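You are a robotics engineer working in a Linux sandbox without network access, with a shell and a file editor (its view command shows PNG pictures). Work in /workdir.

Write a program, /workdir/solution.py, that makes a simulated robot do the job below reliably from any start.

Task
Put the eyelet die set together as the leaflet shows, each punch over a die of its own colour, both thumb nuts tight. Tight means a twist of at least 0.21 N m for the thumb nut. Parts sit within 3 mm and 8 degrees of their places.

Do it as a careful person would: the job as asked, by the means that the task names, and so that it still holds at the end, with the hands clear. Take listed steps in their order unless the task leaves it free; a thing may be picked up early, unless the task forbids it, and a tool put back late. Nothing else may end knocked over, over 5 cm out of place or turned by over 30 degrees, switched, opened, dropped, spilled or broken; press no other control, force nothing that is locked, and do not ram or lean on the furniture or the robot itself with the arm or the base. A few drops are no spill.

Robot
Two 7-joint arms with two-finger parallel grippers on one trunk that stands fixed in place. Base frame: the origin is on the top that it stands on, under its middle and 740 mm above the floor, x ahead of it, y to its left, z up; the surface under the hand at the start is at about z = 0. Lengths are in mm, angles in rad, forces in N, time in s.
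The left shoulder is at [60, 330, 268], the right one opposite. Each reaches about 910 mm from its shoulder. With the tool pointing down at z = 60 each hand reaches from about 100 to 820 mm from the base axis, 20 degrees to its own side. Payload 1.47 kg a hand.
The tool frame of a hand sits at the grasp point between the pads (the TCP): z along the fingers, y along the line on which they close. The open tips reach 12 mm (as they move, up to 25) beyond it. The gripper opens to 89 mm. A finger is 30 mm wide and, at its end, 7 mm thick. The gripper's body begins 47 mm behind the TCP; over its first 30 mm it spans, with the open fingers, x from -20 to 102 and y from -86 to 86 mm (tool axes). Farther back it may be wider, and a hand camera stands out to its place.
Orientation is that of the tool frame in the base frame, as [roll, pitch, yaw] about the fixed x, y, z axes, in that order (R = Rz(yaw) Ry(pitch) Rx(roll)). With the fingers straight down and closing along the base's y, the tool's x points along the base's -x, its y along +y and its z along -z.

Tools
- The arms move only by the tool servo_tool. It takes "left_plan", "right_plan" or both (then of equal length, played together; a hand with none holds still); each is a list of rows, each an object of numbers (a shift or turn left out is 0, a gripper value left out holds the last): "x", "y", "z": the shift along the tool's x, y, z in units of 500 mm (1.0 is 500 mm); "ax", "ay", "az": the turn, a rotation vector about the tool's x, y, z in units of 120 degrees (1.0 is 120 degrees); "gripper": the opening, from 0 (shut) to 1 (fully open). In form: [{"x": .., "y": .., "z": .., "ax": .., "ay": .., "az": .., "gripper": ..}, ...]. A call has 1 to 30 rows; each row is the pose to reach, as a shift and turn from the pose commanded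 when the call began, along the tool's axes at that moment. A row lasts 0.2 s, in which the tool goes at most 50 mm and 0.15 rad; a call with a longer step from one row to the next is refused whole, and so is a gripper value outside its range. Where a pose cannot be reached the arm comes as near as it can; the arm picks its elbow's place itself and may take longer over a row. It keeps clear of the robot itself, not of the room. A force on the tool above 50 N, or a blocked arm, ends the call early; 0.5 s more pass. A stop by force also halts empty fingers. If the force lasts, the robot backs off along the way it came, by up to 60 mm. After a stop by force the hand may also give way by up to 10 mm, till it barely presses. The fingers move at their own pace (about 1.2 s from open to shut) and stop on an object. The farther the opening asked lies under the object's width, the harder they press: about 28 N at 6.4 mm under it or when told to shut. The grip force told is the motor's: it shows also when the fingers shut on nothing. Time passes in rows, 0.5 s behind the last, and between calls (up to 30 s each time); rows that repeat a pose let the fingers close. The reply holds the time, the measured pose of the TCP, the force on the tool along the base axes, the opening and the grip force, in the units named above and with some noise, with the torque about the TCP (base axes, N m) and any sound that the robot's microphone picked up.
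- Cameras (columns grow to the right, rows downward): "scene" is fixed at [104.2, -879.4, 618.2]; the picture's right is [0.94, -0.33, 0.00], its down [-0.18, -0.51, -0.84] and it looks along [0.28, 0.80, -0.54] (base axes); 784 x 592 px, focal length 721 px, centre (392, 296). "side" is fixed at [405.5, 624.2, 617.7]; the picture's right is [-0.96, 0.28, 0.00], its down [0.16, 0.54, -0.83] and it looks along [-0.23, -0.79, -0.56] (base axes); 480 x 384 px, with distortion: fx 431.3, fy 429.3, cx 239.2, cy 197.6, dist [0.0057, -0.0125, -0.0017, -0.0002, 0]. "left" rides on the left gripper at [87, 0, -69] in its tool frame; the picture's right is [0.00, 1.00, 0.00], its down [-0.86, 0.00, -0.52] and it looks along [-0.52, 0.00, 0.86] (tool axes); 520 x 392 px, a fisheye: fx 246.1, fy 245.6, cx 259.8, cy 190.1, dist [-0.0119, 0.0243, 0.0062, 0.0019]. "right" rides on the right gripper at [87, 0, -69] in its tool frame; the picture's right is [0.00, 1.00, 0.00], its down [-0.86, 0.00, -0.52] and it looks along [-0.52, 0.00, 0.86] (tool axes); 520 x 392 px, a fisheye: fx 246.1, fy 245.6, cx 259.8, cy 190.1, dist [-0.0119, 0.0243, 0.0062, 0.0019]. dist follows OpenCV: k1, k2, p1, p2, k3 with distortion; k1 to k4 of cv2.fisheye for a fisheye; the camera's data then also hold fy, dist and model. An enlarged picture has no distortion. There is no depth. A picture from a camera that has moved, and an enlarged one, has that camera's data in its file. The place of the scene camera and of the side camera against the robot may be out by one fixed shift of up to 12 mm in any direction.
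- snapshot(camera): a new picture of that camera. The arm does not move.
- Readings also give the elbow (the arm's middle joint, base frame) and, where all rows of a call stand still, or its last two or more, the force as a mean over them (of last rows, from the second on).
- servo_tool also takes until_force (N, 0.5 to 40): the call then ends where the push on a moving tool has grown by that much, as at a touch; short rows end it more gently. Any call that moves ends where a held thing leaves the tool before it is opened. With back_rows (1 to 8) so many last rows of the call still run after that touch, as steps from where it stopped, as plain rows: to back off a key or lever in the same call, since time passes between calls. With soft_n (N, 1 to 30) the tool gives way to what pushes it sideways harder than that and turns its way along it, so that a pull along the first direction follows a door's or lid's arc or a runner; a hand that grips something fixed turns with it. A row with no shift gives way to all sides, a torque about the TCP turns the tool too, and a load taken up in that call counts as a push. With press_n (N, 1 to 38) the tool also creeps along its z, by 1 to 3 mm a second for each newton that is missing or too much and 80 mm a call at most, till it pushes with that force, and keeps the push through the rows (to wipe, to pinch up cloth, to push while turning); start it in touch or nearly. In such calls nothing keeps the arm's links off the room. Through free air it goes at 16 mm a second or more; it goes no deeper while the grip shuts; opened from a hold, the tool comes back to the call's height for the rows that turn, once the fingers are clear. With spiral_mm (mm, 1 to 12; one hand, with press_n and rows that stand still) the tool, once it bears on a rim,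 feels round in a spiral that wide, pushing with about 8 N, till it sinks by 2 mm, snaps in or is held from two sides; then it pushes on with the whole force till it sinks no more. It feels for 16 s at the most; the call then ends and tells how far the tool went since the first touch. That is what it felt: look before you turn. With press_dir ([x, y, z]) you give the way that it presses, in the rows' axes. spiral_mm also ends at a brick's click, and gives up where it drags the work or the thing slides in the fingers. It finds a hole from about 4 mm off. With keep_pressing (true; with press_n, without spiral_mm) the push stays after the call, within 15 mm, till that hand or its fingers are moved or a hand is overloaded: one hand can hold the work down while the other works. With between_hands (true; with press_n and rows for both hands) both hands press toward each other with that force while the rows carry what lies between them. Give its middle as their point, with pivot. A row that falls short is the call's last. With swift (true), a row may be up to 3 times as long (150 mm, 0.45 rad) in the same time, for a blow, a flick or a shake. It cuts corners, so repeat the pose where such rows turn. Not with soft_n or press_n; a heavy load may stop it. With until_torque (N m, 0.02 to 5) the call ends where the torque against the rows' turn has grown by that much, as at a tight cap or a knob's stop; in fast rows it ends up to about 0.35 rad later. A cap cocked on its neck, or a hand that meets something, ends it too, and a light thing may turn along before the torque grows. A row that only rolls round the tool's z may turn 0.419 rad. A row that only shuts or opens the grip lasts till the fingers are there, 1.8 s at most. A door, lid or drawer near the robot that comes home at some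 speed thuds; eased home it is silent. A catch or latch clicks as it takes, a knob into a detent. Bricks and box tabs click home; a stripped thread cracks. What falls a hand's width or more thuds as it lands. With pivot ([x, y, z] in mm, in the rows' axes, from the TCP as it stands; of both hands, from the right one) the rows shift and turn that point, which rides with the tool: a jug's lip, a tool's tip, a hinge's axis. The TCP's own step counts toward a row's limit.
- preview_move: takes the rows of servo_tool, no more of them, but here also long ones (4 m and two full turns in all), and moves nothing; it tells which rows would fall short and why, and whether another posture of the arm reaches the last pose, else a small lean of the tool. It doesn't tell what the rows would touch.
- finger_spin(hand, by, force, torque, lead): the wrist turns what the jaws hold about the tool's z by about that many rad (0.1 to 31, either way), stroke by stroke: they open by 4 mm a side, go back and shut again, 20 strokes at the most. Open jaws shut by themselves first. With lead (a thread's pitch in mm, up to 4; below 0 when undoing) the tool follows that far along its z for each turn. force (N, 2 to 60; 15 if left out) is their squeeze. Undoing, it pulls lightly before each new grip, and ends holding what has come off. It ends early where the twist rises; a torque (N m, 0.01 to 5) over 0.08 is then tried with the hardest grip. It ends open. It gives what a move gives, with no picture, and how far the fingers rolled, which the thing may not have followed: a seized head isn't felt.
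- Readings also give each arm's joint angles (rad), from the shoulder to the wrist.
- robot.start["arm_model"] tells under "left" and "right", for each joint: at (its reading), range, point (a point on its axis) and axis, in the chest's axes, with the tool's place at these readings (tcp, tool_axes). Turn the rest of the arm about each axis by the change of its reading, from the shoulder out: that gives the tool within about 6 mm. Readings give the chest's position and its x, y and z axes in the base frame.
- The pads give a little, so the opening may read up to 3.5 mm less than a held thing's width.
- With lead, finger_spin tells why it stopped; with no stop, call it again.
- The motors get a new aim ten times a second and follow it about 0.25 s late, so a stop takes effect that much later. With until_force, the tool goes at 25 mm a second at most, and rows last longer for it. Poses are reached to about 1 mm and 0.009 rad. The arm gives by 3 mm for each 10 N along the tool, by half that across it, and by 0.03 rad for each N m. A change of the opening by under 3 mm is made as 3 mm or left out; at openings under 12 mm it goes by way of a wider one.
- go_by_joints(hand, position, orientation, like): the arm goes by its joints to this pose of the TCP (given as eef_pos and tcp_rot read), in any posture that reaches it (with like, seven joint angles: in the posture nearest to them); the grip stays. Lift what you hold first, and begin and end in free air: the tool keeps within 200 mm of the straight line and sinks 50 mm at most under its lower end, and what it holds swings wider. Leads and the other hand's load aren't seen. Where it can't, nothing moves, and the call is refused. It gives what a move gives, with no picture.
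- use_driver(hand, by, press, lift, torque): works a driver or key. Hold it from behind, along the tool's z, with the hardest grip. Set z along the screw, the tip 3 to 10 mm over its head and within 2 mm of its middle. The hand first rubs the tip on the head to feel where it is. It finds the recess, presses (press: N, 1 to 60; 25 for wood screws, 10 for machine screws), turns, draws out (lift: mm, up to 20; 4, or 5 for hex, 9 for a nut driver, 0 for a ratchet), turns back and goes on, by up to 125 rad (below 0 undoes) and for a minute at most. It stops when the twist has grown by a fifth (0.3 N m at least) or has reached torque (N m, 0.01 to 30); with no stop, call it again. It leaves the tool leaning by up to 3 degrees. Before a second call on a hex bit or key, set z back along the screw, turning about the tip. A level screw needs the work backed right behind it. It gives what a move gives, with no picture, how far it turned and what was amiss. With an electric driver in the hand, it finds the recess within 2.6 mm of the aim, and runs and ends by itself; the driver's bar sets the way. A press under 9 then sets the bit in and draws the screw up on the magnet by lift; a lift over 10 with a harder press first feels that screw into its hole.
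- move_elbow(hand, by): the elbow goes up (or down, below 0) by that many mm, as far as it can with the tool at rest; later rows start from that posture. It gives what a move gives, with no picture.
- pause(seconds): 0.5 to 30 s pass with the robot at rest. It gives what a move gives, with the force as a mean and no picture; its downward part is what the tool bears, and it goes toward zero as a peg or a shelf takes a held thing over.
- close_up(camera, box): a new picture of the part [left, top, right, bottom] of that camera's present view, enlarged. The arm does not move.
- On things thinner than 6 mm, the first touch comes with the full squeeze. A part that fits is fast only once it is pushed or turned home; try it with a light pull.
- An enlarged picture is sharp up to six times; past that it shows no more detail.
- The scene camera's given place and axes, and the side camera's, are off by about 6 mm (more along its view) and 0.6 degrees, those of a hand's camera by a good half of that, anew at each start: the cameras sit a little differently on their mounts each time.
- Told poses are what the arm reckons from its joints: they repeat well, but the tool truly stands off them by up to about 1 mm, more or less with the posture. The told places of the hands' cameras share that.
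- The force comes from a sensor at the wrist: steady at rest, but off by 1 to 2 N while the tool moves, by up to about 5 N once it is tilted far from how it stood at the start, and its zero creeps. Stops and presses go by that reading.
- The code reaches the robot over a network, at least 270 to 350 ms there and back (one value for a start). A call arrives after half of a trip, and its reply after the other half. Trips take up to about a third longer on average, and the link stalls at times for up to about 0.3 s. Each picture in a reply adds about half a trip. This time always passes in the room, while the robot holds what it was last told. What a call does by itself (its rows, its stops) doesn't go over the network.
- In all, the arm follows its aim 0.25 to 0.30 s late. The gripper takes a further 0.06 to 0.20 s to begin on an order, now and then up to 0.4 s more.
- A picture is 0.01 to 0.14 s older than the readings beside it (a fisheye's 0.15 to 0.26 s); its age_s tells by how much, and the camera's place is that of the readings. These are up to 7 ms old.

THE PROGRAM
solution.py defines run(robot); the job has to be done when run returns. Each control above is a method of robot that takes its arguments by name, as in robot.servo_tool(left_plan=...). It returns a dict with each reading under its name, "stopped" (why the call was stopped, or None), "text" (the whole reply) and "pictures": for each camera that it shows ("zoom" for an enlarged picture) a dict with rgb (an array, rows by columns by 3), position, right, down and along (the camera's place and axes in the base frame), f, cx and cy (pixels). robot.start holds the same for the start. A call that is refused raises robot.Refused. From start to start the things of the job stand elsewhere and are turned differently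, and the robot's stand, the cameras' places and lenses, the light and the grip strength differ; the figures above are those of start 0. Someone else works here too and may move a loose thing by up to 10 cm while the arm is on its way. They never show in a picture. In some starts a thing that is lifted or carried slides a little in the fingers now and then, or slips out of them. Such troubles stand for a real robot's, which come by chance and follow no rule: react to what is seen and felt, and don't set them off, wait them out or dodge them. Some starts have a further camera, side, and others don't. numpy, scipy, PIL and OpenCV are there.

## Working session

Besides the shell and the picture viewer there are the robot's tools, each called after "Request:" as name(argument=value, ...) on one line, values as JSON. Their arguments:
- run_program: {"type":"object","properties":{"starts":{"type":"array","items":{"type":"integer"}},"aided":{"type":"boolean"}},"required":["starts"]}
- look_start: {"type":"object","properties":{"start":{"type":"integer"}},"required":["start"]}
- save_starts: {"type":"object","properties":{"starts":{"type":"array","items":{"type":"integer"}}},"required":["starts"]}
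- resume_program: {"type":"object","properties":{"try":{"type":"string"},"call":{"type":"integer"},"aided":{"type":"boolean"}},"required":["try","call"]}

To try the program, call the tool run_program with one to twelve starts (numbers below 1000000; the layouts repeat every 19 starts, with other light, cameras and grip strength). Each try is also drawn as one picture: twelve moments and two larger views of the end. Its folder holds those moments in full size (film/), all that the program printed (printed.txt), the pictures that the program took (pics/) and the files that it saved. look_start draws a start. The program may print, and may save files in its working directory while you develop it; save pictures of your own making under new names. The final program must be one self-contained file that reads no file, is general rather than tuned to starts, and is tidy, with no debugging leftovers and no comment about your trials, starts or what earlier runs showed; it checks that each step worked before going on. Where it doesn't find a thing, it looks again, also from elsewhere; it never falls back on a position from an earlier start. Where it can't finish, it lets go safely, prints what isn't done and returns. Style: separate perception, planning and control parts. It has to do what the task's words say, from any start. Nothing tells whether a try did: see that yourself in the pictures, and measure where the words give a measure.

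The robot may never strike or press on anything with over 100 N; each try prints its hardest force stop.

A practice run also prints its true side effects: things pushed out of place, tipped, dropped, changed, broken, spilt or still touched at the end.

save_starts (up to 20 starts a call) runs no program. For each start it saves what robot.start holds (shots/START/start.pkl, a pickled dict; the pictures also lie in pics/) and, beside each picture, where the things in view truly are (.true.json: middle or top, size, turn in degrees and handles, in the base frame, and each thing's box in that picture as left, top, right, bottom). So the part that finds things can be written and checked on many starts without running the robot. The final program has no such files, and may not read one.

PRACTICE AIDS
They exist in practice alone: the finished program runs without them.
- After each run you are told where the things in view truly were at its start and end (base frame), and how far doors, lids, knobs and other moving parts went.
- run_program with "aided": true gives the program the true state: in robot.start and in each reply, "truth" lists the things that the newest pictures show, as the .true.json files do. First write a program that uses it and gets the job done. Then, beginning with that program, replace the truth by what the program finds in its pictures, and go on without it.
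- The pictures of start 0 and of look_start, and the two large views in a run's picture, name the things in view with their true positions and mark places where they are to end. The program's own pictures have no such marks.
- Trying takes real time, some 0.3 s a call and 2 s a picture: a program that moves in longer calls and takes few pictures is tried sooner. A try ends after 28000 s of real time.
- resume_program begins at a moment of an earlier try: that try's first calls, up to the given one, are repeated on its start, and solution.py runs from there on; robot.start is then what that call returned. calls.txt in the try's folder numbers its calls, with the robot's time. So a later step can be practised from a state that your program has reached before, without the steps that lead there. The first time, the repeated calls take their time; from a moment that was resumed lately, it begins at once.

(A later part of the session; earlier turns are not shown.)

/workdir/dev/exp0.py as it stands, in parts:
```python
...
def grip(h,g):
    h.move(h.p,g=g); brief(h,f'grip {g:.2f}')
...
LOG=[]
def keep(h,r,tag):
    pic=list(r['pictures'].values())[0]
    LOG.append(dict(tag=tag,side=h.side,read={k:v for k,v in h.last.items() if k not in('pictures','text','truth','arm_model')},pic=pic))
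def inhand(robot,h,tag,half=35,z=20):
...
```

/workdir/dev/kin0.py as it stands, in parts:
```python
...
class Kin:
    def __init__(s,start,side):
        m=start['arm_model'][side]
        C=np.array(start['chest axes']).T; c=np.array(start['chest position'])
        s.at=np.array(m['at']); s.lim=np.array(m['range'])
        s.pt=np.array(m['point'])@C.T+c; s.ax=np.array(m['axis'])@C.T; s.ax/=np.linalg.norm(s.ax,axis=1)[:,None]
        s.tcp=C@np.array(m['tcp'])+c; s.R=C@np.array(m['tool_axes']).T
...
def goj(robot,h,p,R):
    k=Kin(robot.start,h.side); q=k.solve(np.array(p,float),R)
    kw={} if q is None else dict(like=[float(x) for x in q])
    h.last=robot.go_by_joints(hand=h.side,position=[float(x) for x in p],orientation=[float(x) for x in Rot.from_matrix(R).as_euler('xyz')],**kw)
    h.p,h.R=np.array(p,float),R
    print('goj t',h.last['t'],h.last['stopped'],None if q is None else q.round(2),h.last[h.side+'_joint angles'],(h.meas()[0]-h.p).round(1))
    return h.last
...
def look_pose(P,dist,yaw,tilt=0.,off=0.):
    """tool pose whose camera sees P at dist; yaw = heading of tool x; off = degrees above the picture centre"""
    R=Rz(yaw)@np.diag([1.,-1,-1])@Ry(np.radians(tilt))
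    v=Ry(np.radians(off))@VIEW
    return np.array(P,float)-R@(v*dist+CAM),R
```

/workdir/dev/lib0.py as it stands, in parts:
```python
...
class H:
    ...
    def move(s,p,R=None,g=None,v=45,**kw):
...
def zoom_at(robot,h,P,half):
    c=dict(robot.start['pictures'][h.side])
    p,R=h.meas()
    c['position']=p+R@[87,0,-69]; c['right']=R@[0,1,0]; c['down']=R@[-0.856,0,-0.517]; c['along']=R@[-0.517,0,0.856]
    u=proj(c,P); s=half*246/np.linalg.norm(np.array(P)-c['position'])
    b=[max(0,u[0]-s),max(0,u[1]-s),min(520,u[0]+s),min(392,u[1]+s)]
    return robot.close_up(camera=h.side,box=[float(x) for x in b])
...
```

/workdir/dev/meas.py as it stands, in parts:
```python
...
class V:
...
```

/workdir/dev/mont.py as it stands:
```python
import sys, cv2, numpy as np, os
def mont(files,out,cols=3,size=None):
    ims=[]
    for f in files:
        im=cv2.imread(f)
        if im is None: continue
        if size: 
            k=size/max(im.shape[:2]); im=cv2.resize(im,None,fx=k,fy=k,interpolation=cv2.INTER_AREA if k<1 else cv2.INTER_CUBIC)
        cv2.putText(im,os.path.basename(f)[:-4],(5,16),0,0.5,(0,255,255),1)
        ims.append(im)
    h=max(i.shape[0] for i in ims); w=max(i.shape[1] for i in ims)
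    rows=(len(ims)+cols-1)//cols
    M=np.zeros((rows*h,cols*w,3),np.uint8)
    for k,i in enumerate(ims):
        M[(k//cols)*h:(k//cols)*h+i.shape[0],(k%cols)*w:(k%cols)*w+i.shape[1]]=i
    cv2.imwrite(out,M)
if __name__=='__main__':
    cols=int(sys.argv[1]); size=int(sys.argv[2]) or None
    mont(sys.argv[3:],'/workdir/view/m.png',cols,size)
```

View /workdir/view/m.png

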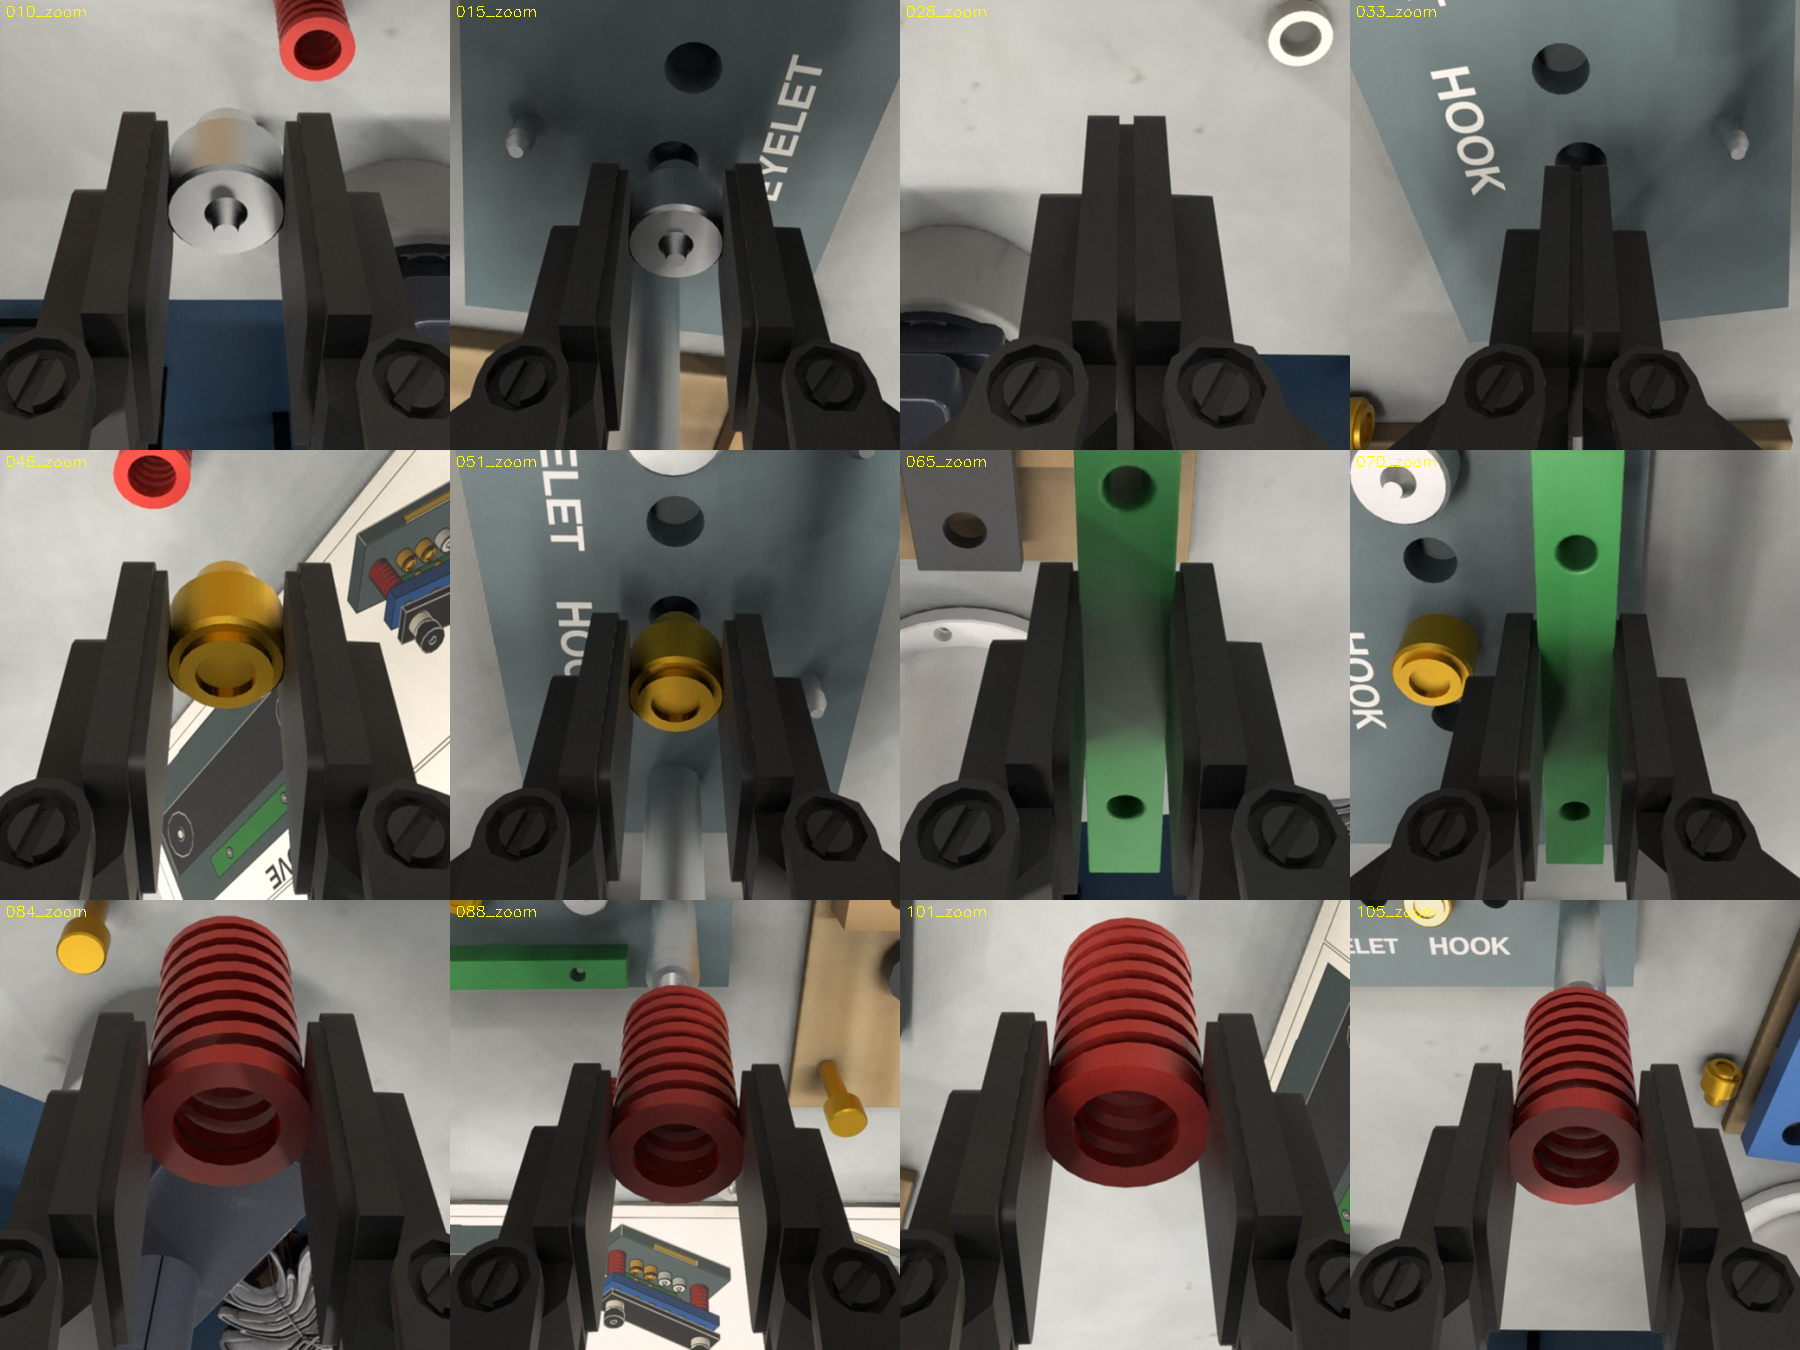

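View /workdir/runs/007_start4/film.png

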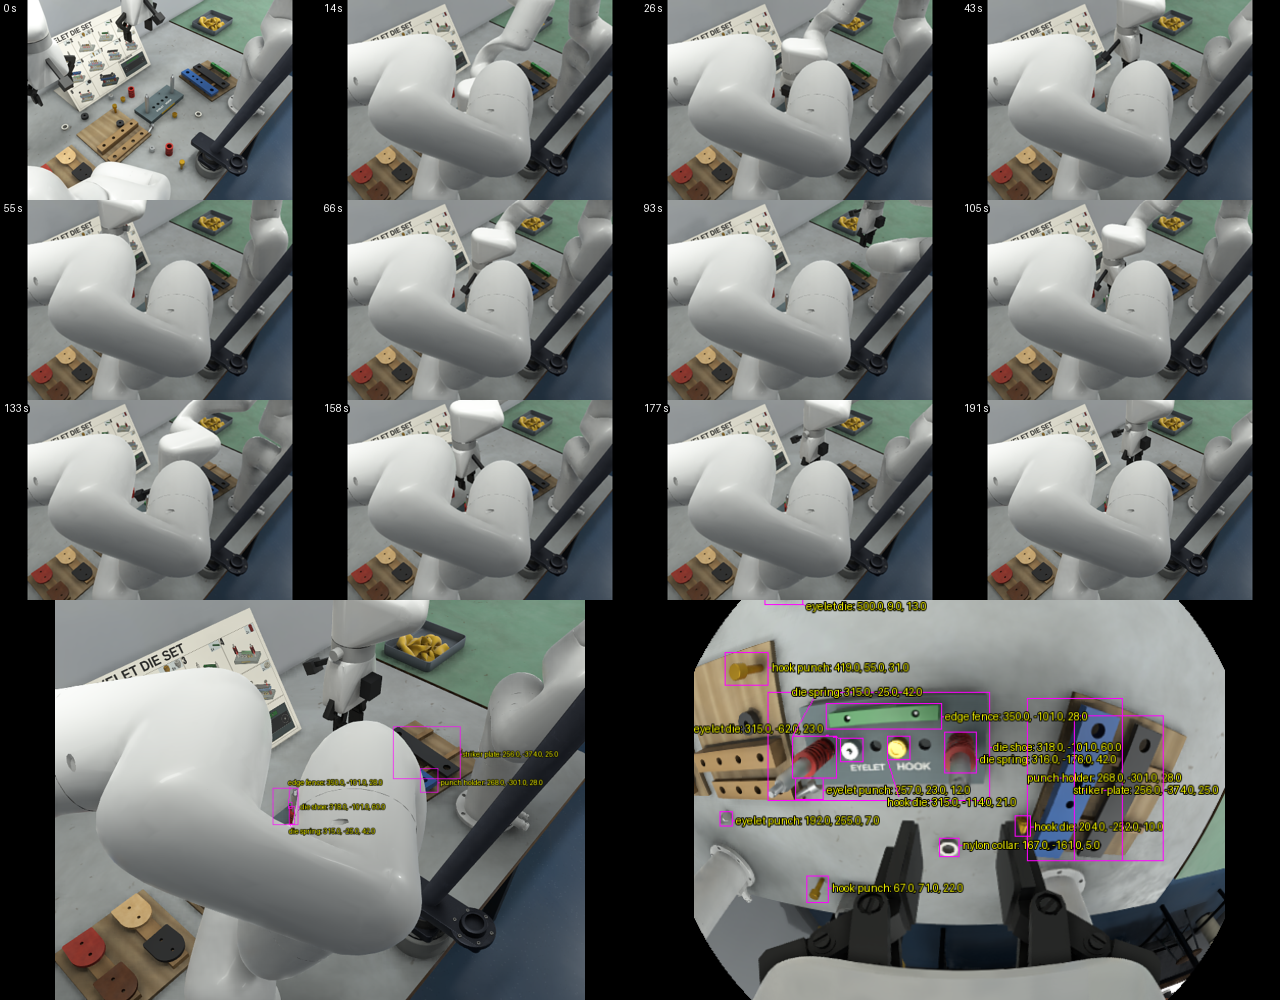

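```bash
cd /workdir; cat > /tmp/a.py <<'EOF'
import pickle,numpy as np
st=pickle.load(open('shots/4/start.pkl','rb'))
c=st['pictures']['scene']
for (u,v),z in [((274,364),21),((170,343),12),((110,375),10),((505,338),10)]:
    d=c['along']+c['right']*(u-c['cx'])/c['f']+c['down']*(v-c['cy'])/c['f']
    print(c['position']+d*(z-c['position'][2])/d[2])
print(pickle.load(open('/tmp/par4.pkl','rb')))
EOF
python3 /tmp/a.py; tail -3 runs/007_start4/calls.txt
cat dev/lib0.py dev/kin0.py dev/exp0.py dev/meas.py > /tmp/base.py; cat >> /tmp/base.py <<'EOF'
DL={'d0': -0.95, 'd1': 0.82, 'd2': 4.33, 'd3': -0.5, 'd4': 0.21, 'd5': -0.45}
_Kin=Kin
EOF
python3 - <<'EOF'
import pickle
st=pickle.load(open('/workdir/shots/4/start.pkl','rb'))
open('/tmp/base.py','a').write('START='+repr({k:st[k] for k in('arm_model','chest axes','chest position')})+'\nKin=lambda s,side:_Kin(START,side)\nFISH='+repr({k:v for k,v in st['pictures']['right'].items() if k in('f','fy','cx','cy','dist','model')})+'\n')
EOF
sed -i "s/c=dict(robot.start\['pictures'\]\[h.side\])/c=dict(FISH)/" /tmp/base.py
cat /tmp/base.py > solution.py; cat >> solution.py <<'EOF'
def views(robot,h,P,half,tag,specs):
    out=[]
    for yaw,dist,tilt,off in specs:
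        p,R=look_pose(P,dist,np.radians(yaw),tilt,off)
        goj(robot,h,p,R); h.move(p,R)
        keep(h,zoom_at(robot,h,P,half),tag); out.append(V(LOG[-1]['pic']))
    return out
def run(robot):
    h,L=H(robot,'right'),H(robot,'left')
    try:
        grip(h,1)
        views(robot,h,[204,-252,10],25,'hdie lying',[(0,230,0,28),(90,230,0,20)])
        views(robot,h,[257,23,12],32,'epunch lying',[(0,260,0,28),(90,260,0,20)])
        views(robot,h,[268,-301,35],110,'holder',[(80,260,0,20),(170,280,0,10)])
        views(robot,h,[256,-374,30],110,'striker',[(80,260,0,20),(170,280,0,10)])
        views(robot,h,[246,-436,30],65,'fence',[(80,260,0,20),(170,280,-10,5)])
        views(robot,h,[345,95,15],130,'rack',[(0,330,0,20),(150,330,-10,5)])
        views(robot,h,[350,85,15],35,'nut1',[(150,260,0,25),(150,300,-10,0)])
        views(robot,h,[485,160,10],35,'nut2',[(150,260,0,25),(150,300,-10,0)])
        views(robot,h,[318,-101,20],115,'shoe',[(0,330,0,20),(150,330,0,10)])
        views(robot,h,[600,-80,100],300,'leaflet',[(170,420,-10,0),(120,420,-10,0)])
        views(robot,h,[340,300,10],200,'heel',[(150,420,-10,0)])
    finally:
        pickle.dump(dict(log=LOG),open('log.pkl','wb'))
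EOF
```

```text
[352.29654049  78.93050948  21.        ]
[490.70904339 143.53269226  12.        ]
[505.51561421 229.13639438  10.        ]
[ 159.93569323 -167.83366399   10.        ]
{'x': np.float64(319.625239119563), 'y': np.float64(-100.07502964318718), 'yaw': np.float64(-90.066854382062), 'pitch': np.float64(25.94571399818262), 'hy': np.float64(-2.4615865125183203), 'top': np.float64(20.053241626906193), 'hr': np.float64(6.2637490315047994), 'a': np.float64(99.84160884063326), 'b': np.float64(47.43496897727537), 'd0': np.float64(-0.9456286863639412), 'd1': np.float64(0.823334497685563), 'd2': np.float64(4.329150103084237), 'd3': np.float64(-0.4984589669861732), 'd4': np.float64(0.21050203185723076), 'd5': np.float64(-0.4536859071712327), 'px': np.float64(74.92911814040328), 'py': np.float64(-2.4042618351040637), 'pr': np.float64(7.9821982984261215), 'pz': np.float64(120.4367002529934), 'tr': np.float64(2.967272169840646), 'qx': np.float64(33.920590246247166), 'qy': np.float64(32.43778875631635), 'qz': np.float64(31.105269770831526), 'qr': np.float64(1.5003936423306174)}
86 187.7 s servo_tool
87 189.2 s servo_tool
88 190.7 s servo_tool
```

```bash
cd /workdir; sed -i 's/\[350,85,15\]/[357,83,15]/; s/\[485,160,10\]/[495,148,8]/' solution.py
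```

```text
(no output)
```

Request:
resume_program(try="runs/007_start4", call=88)

```text
start 4: the program crashed; ended at 191 s after 0 calls; force stops 0; side effects: none; picture: runs/008_start4/film.png
truly, at the start (base frame, mm): die shoe middle [321.0, -100.0, 60.0], turned -90.0 degrees; eyelet die middle [500.0, 9.0, 13.0], turned -159.0 degrees; eyelet punch middle [192.0, 255.0, 7.0], turned 28.0 degrees; eyelet die middle [189.0, 86.0, 13.0], turned -23.0 degrees; eyelet punch middle [257.0, 23.0, 12.0], turned 21.0 degrees; hook die middle [231.0, -90.0, 11.0], turned 38.0 degrees; hook punch middle [419.0, 55.0, 31.0], turned 118.0 degrees; hook die middle [450.0, -13.0, 11.0], turned 29.0 degrees; hook punch middle [67.0, 71.0, 22.0], turned -141.0 degrees; die spring middle [447.0, -61.0, 22.0], turned -125.0 degrees; nylon collar middle [167.0, -161.0, 5.0], turned 18.0 degrees; die spring middle [138.0, 53.0, 22.0], turned 97.0 degrees; nylon collar middle [509.0, 234.0, 5.0], turned 122.0 degrees; punch holder middle [268.0, -301.0, 28.0], turned 171.0 degrees; striker plate middle [256.0, -374.0, 25.0], turned 171.0 degrees; edge fence middle [246.0, -436.0, 29.0], turned 171.0 degrees
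truly, at the end (base frame, mm): die shoe middle [318.0, -101.0, 60.0], turned -90.0 degrees; eyelet die middle [500.0, 9.0, 13.0], turned -159.0 degrees; eyelet punch middle [192.0, 255.0, 7.0], turned 28.0 degrees; eyelet die middle [315.0, -62.0, 23.0], turned -103.0 degrees; eyelet punch middle [257.0, 23.0, 12.0], turned 21.0 degrees; hook die middle [204.0, -252.0, 10.0], turned 82.0 degrees; hook punch middle [419.0, 55.0, 31.0], turned 118.0 degrees; hook die middle [315.0, -114.0, 21.0], turned -4.0 degrees; hook punch middle [67.0, 71.0, 22.0], turned -141.0 degrees; die spring middle [316.0, -176.0, 42.0], turned 136.0 degrees; nylon collar middle [167.0, -161.0, 5.0], turned 18.0 degrees; die spring middle [315.0, -25.0, 42.0], turned -106.0 degrees; nylon collar middle [509.0, 234.0, 5.0], turned 122.0 degrees; punch holder middle [268.0, -301.0, 28.0], turned 171.0 degrees; striker plate middle [256.0, -374.0, 25.0], turned 171.0 degrees; edge fence middle [350.0, -101.0, 28.0], turned -89.0 degrees
Traceback (most recent call last):
  File "solution.py", line 226, in <module>
    FISH={'f': 246.1, 'cx': 259.8, 'cy': 190.1, 'fy': 245.6, 'dist': array([-0.0119,  0.0243,  0.0062,  0.0019]), 'model': 'fisheye'}
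                                                                     ^^^^^
NameError: name 'array' is not defined. Did you forget to import 'array'?
```

```bash
cd /workdir; d=$(ls -d runs/*start4* | tail -1); echo $d; ls $d $d/pics | head -30; python3 dev/mont.py 4 450 $(ls $d/pics/*_zoom.png | tail -21 | head -12); cp view/m.png view/m1.png;  python3 dev/mont.py 3 520 $(ls $d/pics/*_zoom.png | tail -9)
```

```text
runs/008_start4
runs/008_start4:
calls.txt
film
film.png
printed.txt
solution.pyls: cannot access 'runs/008_start4/pics': No such file or directory
ls: cannot access 'runs/008_start4/pics/*_zoom.png': No such file or directory
Traceback (most recent call last):
  File "/workdir/dev/mont.py", line 19, in <module>
    mont(sys.argv[3:],'/workdir/view/m.png',cols,size)
    ~~~~^^^^^^^^^^^^^^^^^^^^^^^^^^^^^^^^^^^^^^^^^^^^^^
  File "/workdir/dev/mont.py", line 11, in mont
    h=max(i.shape[0] for i in ims); w=max(i.shape[1] for i in ims)
ValueError: max() iterable argument is empty
ls: cannot access 'runs/008_start4/pics/*_zoom.png': No such file or directory
Traceback (most recent call last):
  File "/workdir/dev/mont.py", line 19, in <module>
    mont(sys.argv[3:],'/workdir/view/m.png',cols,size)
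    ~~~~^^^^^^^^^^^^^^^^^^^^^^^^^^^^^^^^^^^^^^^^^^^^^^
  File "/workdir/dev/mont.py", line 11, in mont
    h=max(i.shape[0] for i in ims); w=max(i.shape[1] for i in ims)
ValueError: max() iterable argument is empty
```

```bash
cd /workdir; sed -i "s/'dist': array(/'dist': np.array(/" solution.py /tmp/base.py; python3 -c "import runpy; runpy.run_path('solution.py'); print('ok')"
```

```text
ok
```

Request:
resume_program(try="runs/007_start4", call=88)

```text
start 4: the program crashed; ended at 193 s after 2 calls; force stops 0; side effects: none; picture: runs/009_start4/film.png
truly, at the start (base frame, mm): die shoe middle [321.0, -100.0, 60.0], turned -90.0 degrees; eyelet die middle [500.0, 9.0, 13.0], turned -159.0 degrees; eyelet punch middle [192.0, 255.0, 7.0], turned 28.0 degrees; eyelet die middle [189.0, 86.0, 13.0], turned -23.0 degrees; eyelet punch middle [257.0, 23.0, 12.0], turned 21.0 degrees; hook die middle [231.0, -90.0, 11.0], turned 38.0 degrees; hook punch middle [419.0, 55.0, 31.0], turned 118.0 degrees; hook die middle [450.0, -13.0, 11.0], turned 29.0 degrees; hook punch middle [67.0, 71.0, 22.0], turned -141.0 degrees; die spring middle [447.0, -61.0, 22.0], turned -125.0 degrees; nylon collar middle [167.0, -161.0, 5.0], turned 18.0 degrees; die spring middle [138.0, 53.0, 22.0], turned 97.0 degrees; nylon collar middle [509.0, 234.0, 5.0], turned 122.0 degrees; punch holder middle [268.0, -301.0, 28.0], turned 171.0 degrees; striker plate middle [256.0, -374.0, 25.0], turned 171.0 degrees; edge fence middle [246.0, -436.0, 29.0], turned 171.0 degrees
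truly, at the end (base frame, mm): die shoe middle [318.0, -101.0, 60.0], turned -90.0 degrees; eyelet die middle [500.0, 9.0, 13.0], turned -159.0 degrees; eyelet punch middle [192.0, 255.0, 7.0], turned 28.0 degrees; eyelet die middle [315.0, -62.0, 23.0], turned -103.0 degrees; eyelet punch middle [257.0, 23.0, 12.0], turned 21.0 degrees; hook die middle [204.0, -252.0, 10.0], turned 82.0 degrees; hook punch middle [419.0, 55.0, 31.0], turned 118.0 degrees; hook die middle [315.0, -114.0, 21.0], turned -4.0 degrees; hook punch middle [67.0, 71.0, 22.0], turned -141.0 degrees; die spring middle [316.0, -176.0, 42.0], turned 136.0 degrees; nylon collar middle [167.0, -161.0, 5.0], turned 18.0 degrees; die spring middle [315.0, -25.0, 42.0], turned -106.0 degrees; nylon collar middle [509.0, 234.0, 5.0], turned 122.0 degrees; punch holder middle [268.0, -301.0, 28.0], turned 171.0 degrees; striker plate middle [256.0, -374.0, 25.0], turned 171.0 degrees; edge fence middle [350.0, -101.0, 28.0], turned -89.0 degrees
grip 1.00: t=192.6 stop=None p=[314.6, -176.7, 190.0] F=[-0.6, 0.1, 0.2] M=[-0.01, -0.08, 0.0] gap=88.9 gf=0.0 
Traceback (most recent call last):
  File "solution.py", line 238, in run
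    views(robot,h,[204,-252,10],25,'hdie lying',[(0,230,0,28),(90,230,0,20)])
    ~~~~~^^^^^^^^^^^^^^^^^^^^^^^^^^^^^^^^^^^^^^^^^^^^^^^^^^^^^^^^^^^^^^^^^^^^
  File "solution.py", line 231, in views
    goj(robot,h,p,R); h.move(p,R)
    ~~~^^^^^^^^^^^^^
  File "solution.py", line 102, in goj
    h.last=robot.go_by_joints(hand=h.side,position=[float(x) for x in p],orientation=[float(x) for x in Rot.from_matrix(R).as_euler('xyz')],**kw)
           ~~~~~~~~~~~~~~~~~~^^^^^^^^^^^^^^^^^^^^^^^^^^^^^^^^^^^^^^^^^^^^^^^^^^^^^^^^^^^^^^^^^^^^^^^^^^^^^^^^^^^^^^^^^^^^^^^^^^^^^^^^^^^^^^^^^^^^
Refused: it found no way there; nothing moved
```

```bash
cd /workdir; d=$(ls -d runs/*start4* | tail -1); echo $d; ls $d/pics | wc -l; python3 dev/mont.py 4 450 $(ls $d/pics/*_zoom.png | tail -21 | head -12); cp view/m.png view/m1.png;  python3 dev/mont.py 3 520 $(ls $d/pics/*_zoom.png | tail -9)
```

```text
runs/009_start4
0ls: cannot access 'runs/009_start4/pics': No such file or directory
ls: cannot access 'runs/009_start4/pics/*_zoom.png': No such file or directory
Traceback (most recent call last):
  File "/workdir/dev/mont.py", line 19, in <module>
    mont(sys.argv[3:],'/workdir/view/m.png',cols,size)
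    ~~~~^^^^^^^^^^^^^^^^^^^^^^^^^^^^^^^^^^^^^^^^^^^^^^
  File "/workdir/dev/mont.py", line 11, in mont
    h=max(i.shape[0] for i in ims); w=max(i.shape[1] for i in ims)
ValueError: max() iterable argument is empty
ls: cannot access 'runs/009_start4/pics/*_zoom.png': No such file or directory
Traceback (most recent call last):
  File "/workdir/dev/mont.py", line 19, in <module>
    mont(sys.argv[3:],'/workdir/view/m.png',cols,size)
    ~~~~^^^^^^^^^^^^^^^^^^^^^^^^^^^^^^^^^^^^^^^^^^^^^^
  File "/workdir/dev/mont.py", line 11, in mont
    h=max(i.shape[0] for i in ims); w=max(i.shape[1] for i in ims)
ValueError: max() iterable argument is empty
```

```bash
cd /workdir; python3 - <<'EOF'
s=open('solution.py').read()
s=s.replace("        goj(robot,h,p,R); h.move(p,R)\n        keep(h,zoom_at(robot,h,P,half),tag); out","        try: goj(robot,h,p,R)\n        except robot.Refused as e: print(tag,p.round(),e); continue\n        h.move(p,R)\n        keep(h,zoom_at(robot,h,P,half),tag); out")
s=s.replace("[(0,230,0,28),(90,230,0,20)]","[(170,230,0,28),(-110,230,0,20)]")
open('solution.py','w').write(s)
EOF
```

```text
(no output)
```

Request:
resume_program(try="runs/007_start4", call=88)

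```text
start 4: the program ran to its end; ended at 282 s after 60 calls; force stops 0; side effects: none; picture: runs/010_start4/film.png
truly, at the start (base frame, mm): die shoe middle [321.0, -100.0, 60.0], turned -90.0 degrees; eyelet die middle [500.0, 9.0, 13.0], turned -159.0 degrees; eyelet punch middle [192.0, 255.0, 7.0], turned 28.0 degrees; eyelet die middle [189.0, 86.0, 13.0], turned -23.0 degrees; eyelet punch middle [257.0, 23.0, 12.0], turned 21.0 degrees; hook die middle [231.0, -90.0, 11.0], turned 38.0 degrees; hook punch middle [419.0, 55.0, 31.0], turned 118.0 degrees; hook die middle [450.0, -13.0, 11.0], turned 29.0 degrees; hook punch middle [67.0, 71.0, 22.0], turned -141.0 degrees; die spring middle [447.0, -61.0, 22.0], turned -125.0 degrees; nylon collar middle [167.0, -161.0, 5.0], turned 18.0 degrees; die spring middle [138.0, 53.0, 22.0], turned 97.0 degrees; nylon collar middle [509.0, 234.0, 5.0], turned 122.0 degrees; punch holder middle [268.0, -301.0, 28.0], turned 171.0 degrees; striker plate middle [256.0, -374.0, 25.0], turned 171.0 degrees; edge fence middle [246.0, -436.0, 29.0], turned 171.0 degrees
truly, at the end (base frame, mm): die shoe middle [318.0, -101.0, 60.0], turned -90.0 degrees; eyelet die middle [500.0, 9.0, 13.0], turned -159.0 degrees; eyelet punch middle [192.0, 255.0, 7.0], turned 28.0 degrees; eyelet die middle [315.0, -62.0, 23.0], turned -103.0 degrees; eyelet punch middle [257.0, 23.0, 12.0], turned 21.0 degrees; hook die middle [204.0, -252.0, 10.0], turned 82.0 degrees; hook punch middle [419.0, 55.0, 31.0], turned 118.0 degrees; hook die middle [315.0, -114.0, 21.0], turned -4.0 degrees; hook punch middle [67.0, 71.0, 22.0], turned -141.0 degrees; die spring middle [316.0, -176.0, 42.0], turned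 136.0 degrees; nylon collar middle [167.0, -161.0, 5.0], turned 18.0 degrees; die spring middle [315.0, -25.0, 42.0], turned -106.0 degrees; nylon collar middle [509.0, 234.0, 5.0], turned 122.0 degrees; punch holder middle [268.0, -301.0, 28.0], turned 171.0 degrees; striker plate middle [256.0, -374.0, 25.0], turned 171.0 degrees; edge fence middle [350.0, -101.0, 28.0], turned -89.0 degrees
0.    1.12 -2.68] [0.312, -0.881, -0.019, 2.899, -0.019, 1.119, -2.658] [-0.  -0.3 -0.5]
goj t 205.8 None [ 0.64 -1.04  0.    2.97  0.    1.21  2.56] [0.593, -1.038, 0.049, 2.971, 0.042, 1.211, 2.522] [ 0.2 -0.2 -0.2]
goj t 210.1 None [ 1.23 -0.29  0.    2.42  0.    1.02  1.23] [1.159, -0.293, 0.07, 2.417, 0.026, 1.014, 1.211] [-0.3  0.3 -0.1]
goj t 214.8 None [ 1.01 -0.29  0.    2.43  0.    1.   -0.56] [1.035, -0.293, -0.019, 2.431, -0.009, 1.002, -0.548] [-0.4 -0.1  0.1]
goj t 218.7 None [-0.04 -1.04  0.    2.81  0.    1.36 -1.43] [-0.012, -1.04, -0.023, 2.817, -0.014, 1.361, -1.414] [-0.1  0.3 -0.3]
goj t 223.2 None [ 0.16 -1.06  0.    2.81  0.    1.4  -2.81] [0.202, -1.063, -0.031, 2.805, -0.028, 1.398, -2.773] [-0.3 -0.2  0.6]
goj t 227.0 None [-0.4  -1.01  0.    2.82  0.    1.34 -1.8 ] [-0.407, -1.016, 0.003, 2.82, 0.003, 1.335, -1.799] [-0.  -0.4  0.1]
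goj t 231.2 None None [0.829, -1.464, -0.628, 2.768, -0.637, 1.77, -2.356] [ 0.5  0.2 -0.1]
goj t 235.6 None [-0.67 -0.9   0.    2.77  0.    1.27 -2.07] [-0.684, -0.895, 0.012, 2.773, 0.01, 1.265, -2.072] [ 0.2 -0.3 -0.6]
fence [ 180. -424.  203.] it found no way there; nothing moved
goj t 242.2 None [1.02 0.07 0.   1.83 0.   1.23 1.02] [0.84, 0.082, 0.19, 1.826, -0.019, 1.241, 1.035] [-0.5  0.8 -0.4]
goj t 247.6 None [ 1.24  0.17  0.    1.83 -0.19  1.18 -1.3 ] [1.14, 0.176, 0.11, 1.824, -0.204, 1.187, -1.288] [-0.1  0.  -0.2]
goj t 251.1 None [ 0.83  0.18  0.    1.89  0.    1.07 -1.78] [0.84, 0.183, -0.009, 1.883, 0.005, 1.08, -1.789] [ 0.4 -0.2 -0. ]
goj t 254.4 None [ 1.21  0.19  0.    1.93 -0.2   1.06 -1.31] [1.197, 0.187, 0.017, 1.932, -0.202, 1.061, -1.299] [-0.6 -0.  -0.1]
goj t 258.2 None [ 0.74  0.73  0.    1.09  0.    1.33 -1.87] [0.749, 0.728, -0.007, 1.089, 0.005, 1.325, -1.878] [ 0.1 -0.4 -0.8]
goj t 261.4 None [ 1.05  0.6   0.    1.35 -0.19  1.2  -1.5 ] [1.056, 0.6, -0.01, 1.353, -0.185, 1.196, -1.501] [ 0.2 -0.5 -0.4]
goj t 266.7 None [ 0.77 -0.51  0.    2.39  0.    1.27  0.77] [0.738, -0.513, 0.028, 2.384, 0.012, 1.272, 0.761] [-0.2 -0.5 -0.2]
goj t 272.4 None [ 0.82 -0.48  0.    2.4   0.    1.21 -1.8 ] [0.82, -0.478, -0.003, 2.405, -0.002, 1.215, -1.801] [-0.2 -0.1  0.1]
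goj t 275.7 None [ 0.72 -0.15  0.    1.85 -0.14  1.34 -2.22] [0.728, -0.152, -0.005, 1.85, -0.136, 1.335, -2.22] [ 0.6  0.2 -0. ]
goj t 279.7 None [ 0.8   0.64  0.    0.75 -0.17  1.8  -1.32] [0.813, 0.642, -0.021, 0.747, -0.159, 1.798, -1.33] [ 0.4 -0.1 -0.4]
heel [185. 389. 274.] it found no way there; nothing moved
```

```bash
cd /workdir; d=$(ls -d runs/*start4* | tail -1); echo $d; ls $d/pics | wc -l; python3 dev/mont.py 4 450 $(ls $d/pics/*_zoom.png | head -12); cp view/m.png view/m1.png;  python3 dev/mont.py 3 520 $(ls $d/pics/*_zoom.png | tail -n +13)
```

```text
runs/010_start4
38
```

```bash
cd /workdir; ls; ls dev runs; wc -l dev/*.py /tmp/base.py solution.py
```

```text
dev
pics
runs
shots
solution.py
start0
view
dev:
exp0.py
kin0.py
lib0.py
meas.py
mont.py

runs:
002_start0
003_start0
004_start0
005_start1
005_start15
005_start7
006_start4
007_start4
008_start4
009_start4
010_start4
   31 dev/exp0.py
   48 dev/kin0.py
   63 dev/lib0.py
   79 dev/meas.py
   19 dev/mont.py
  226 /tmp/base.py
  252 solution.py
  718 total
```

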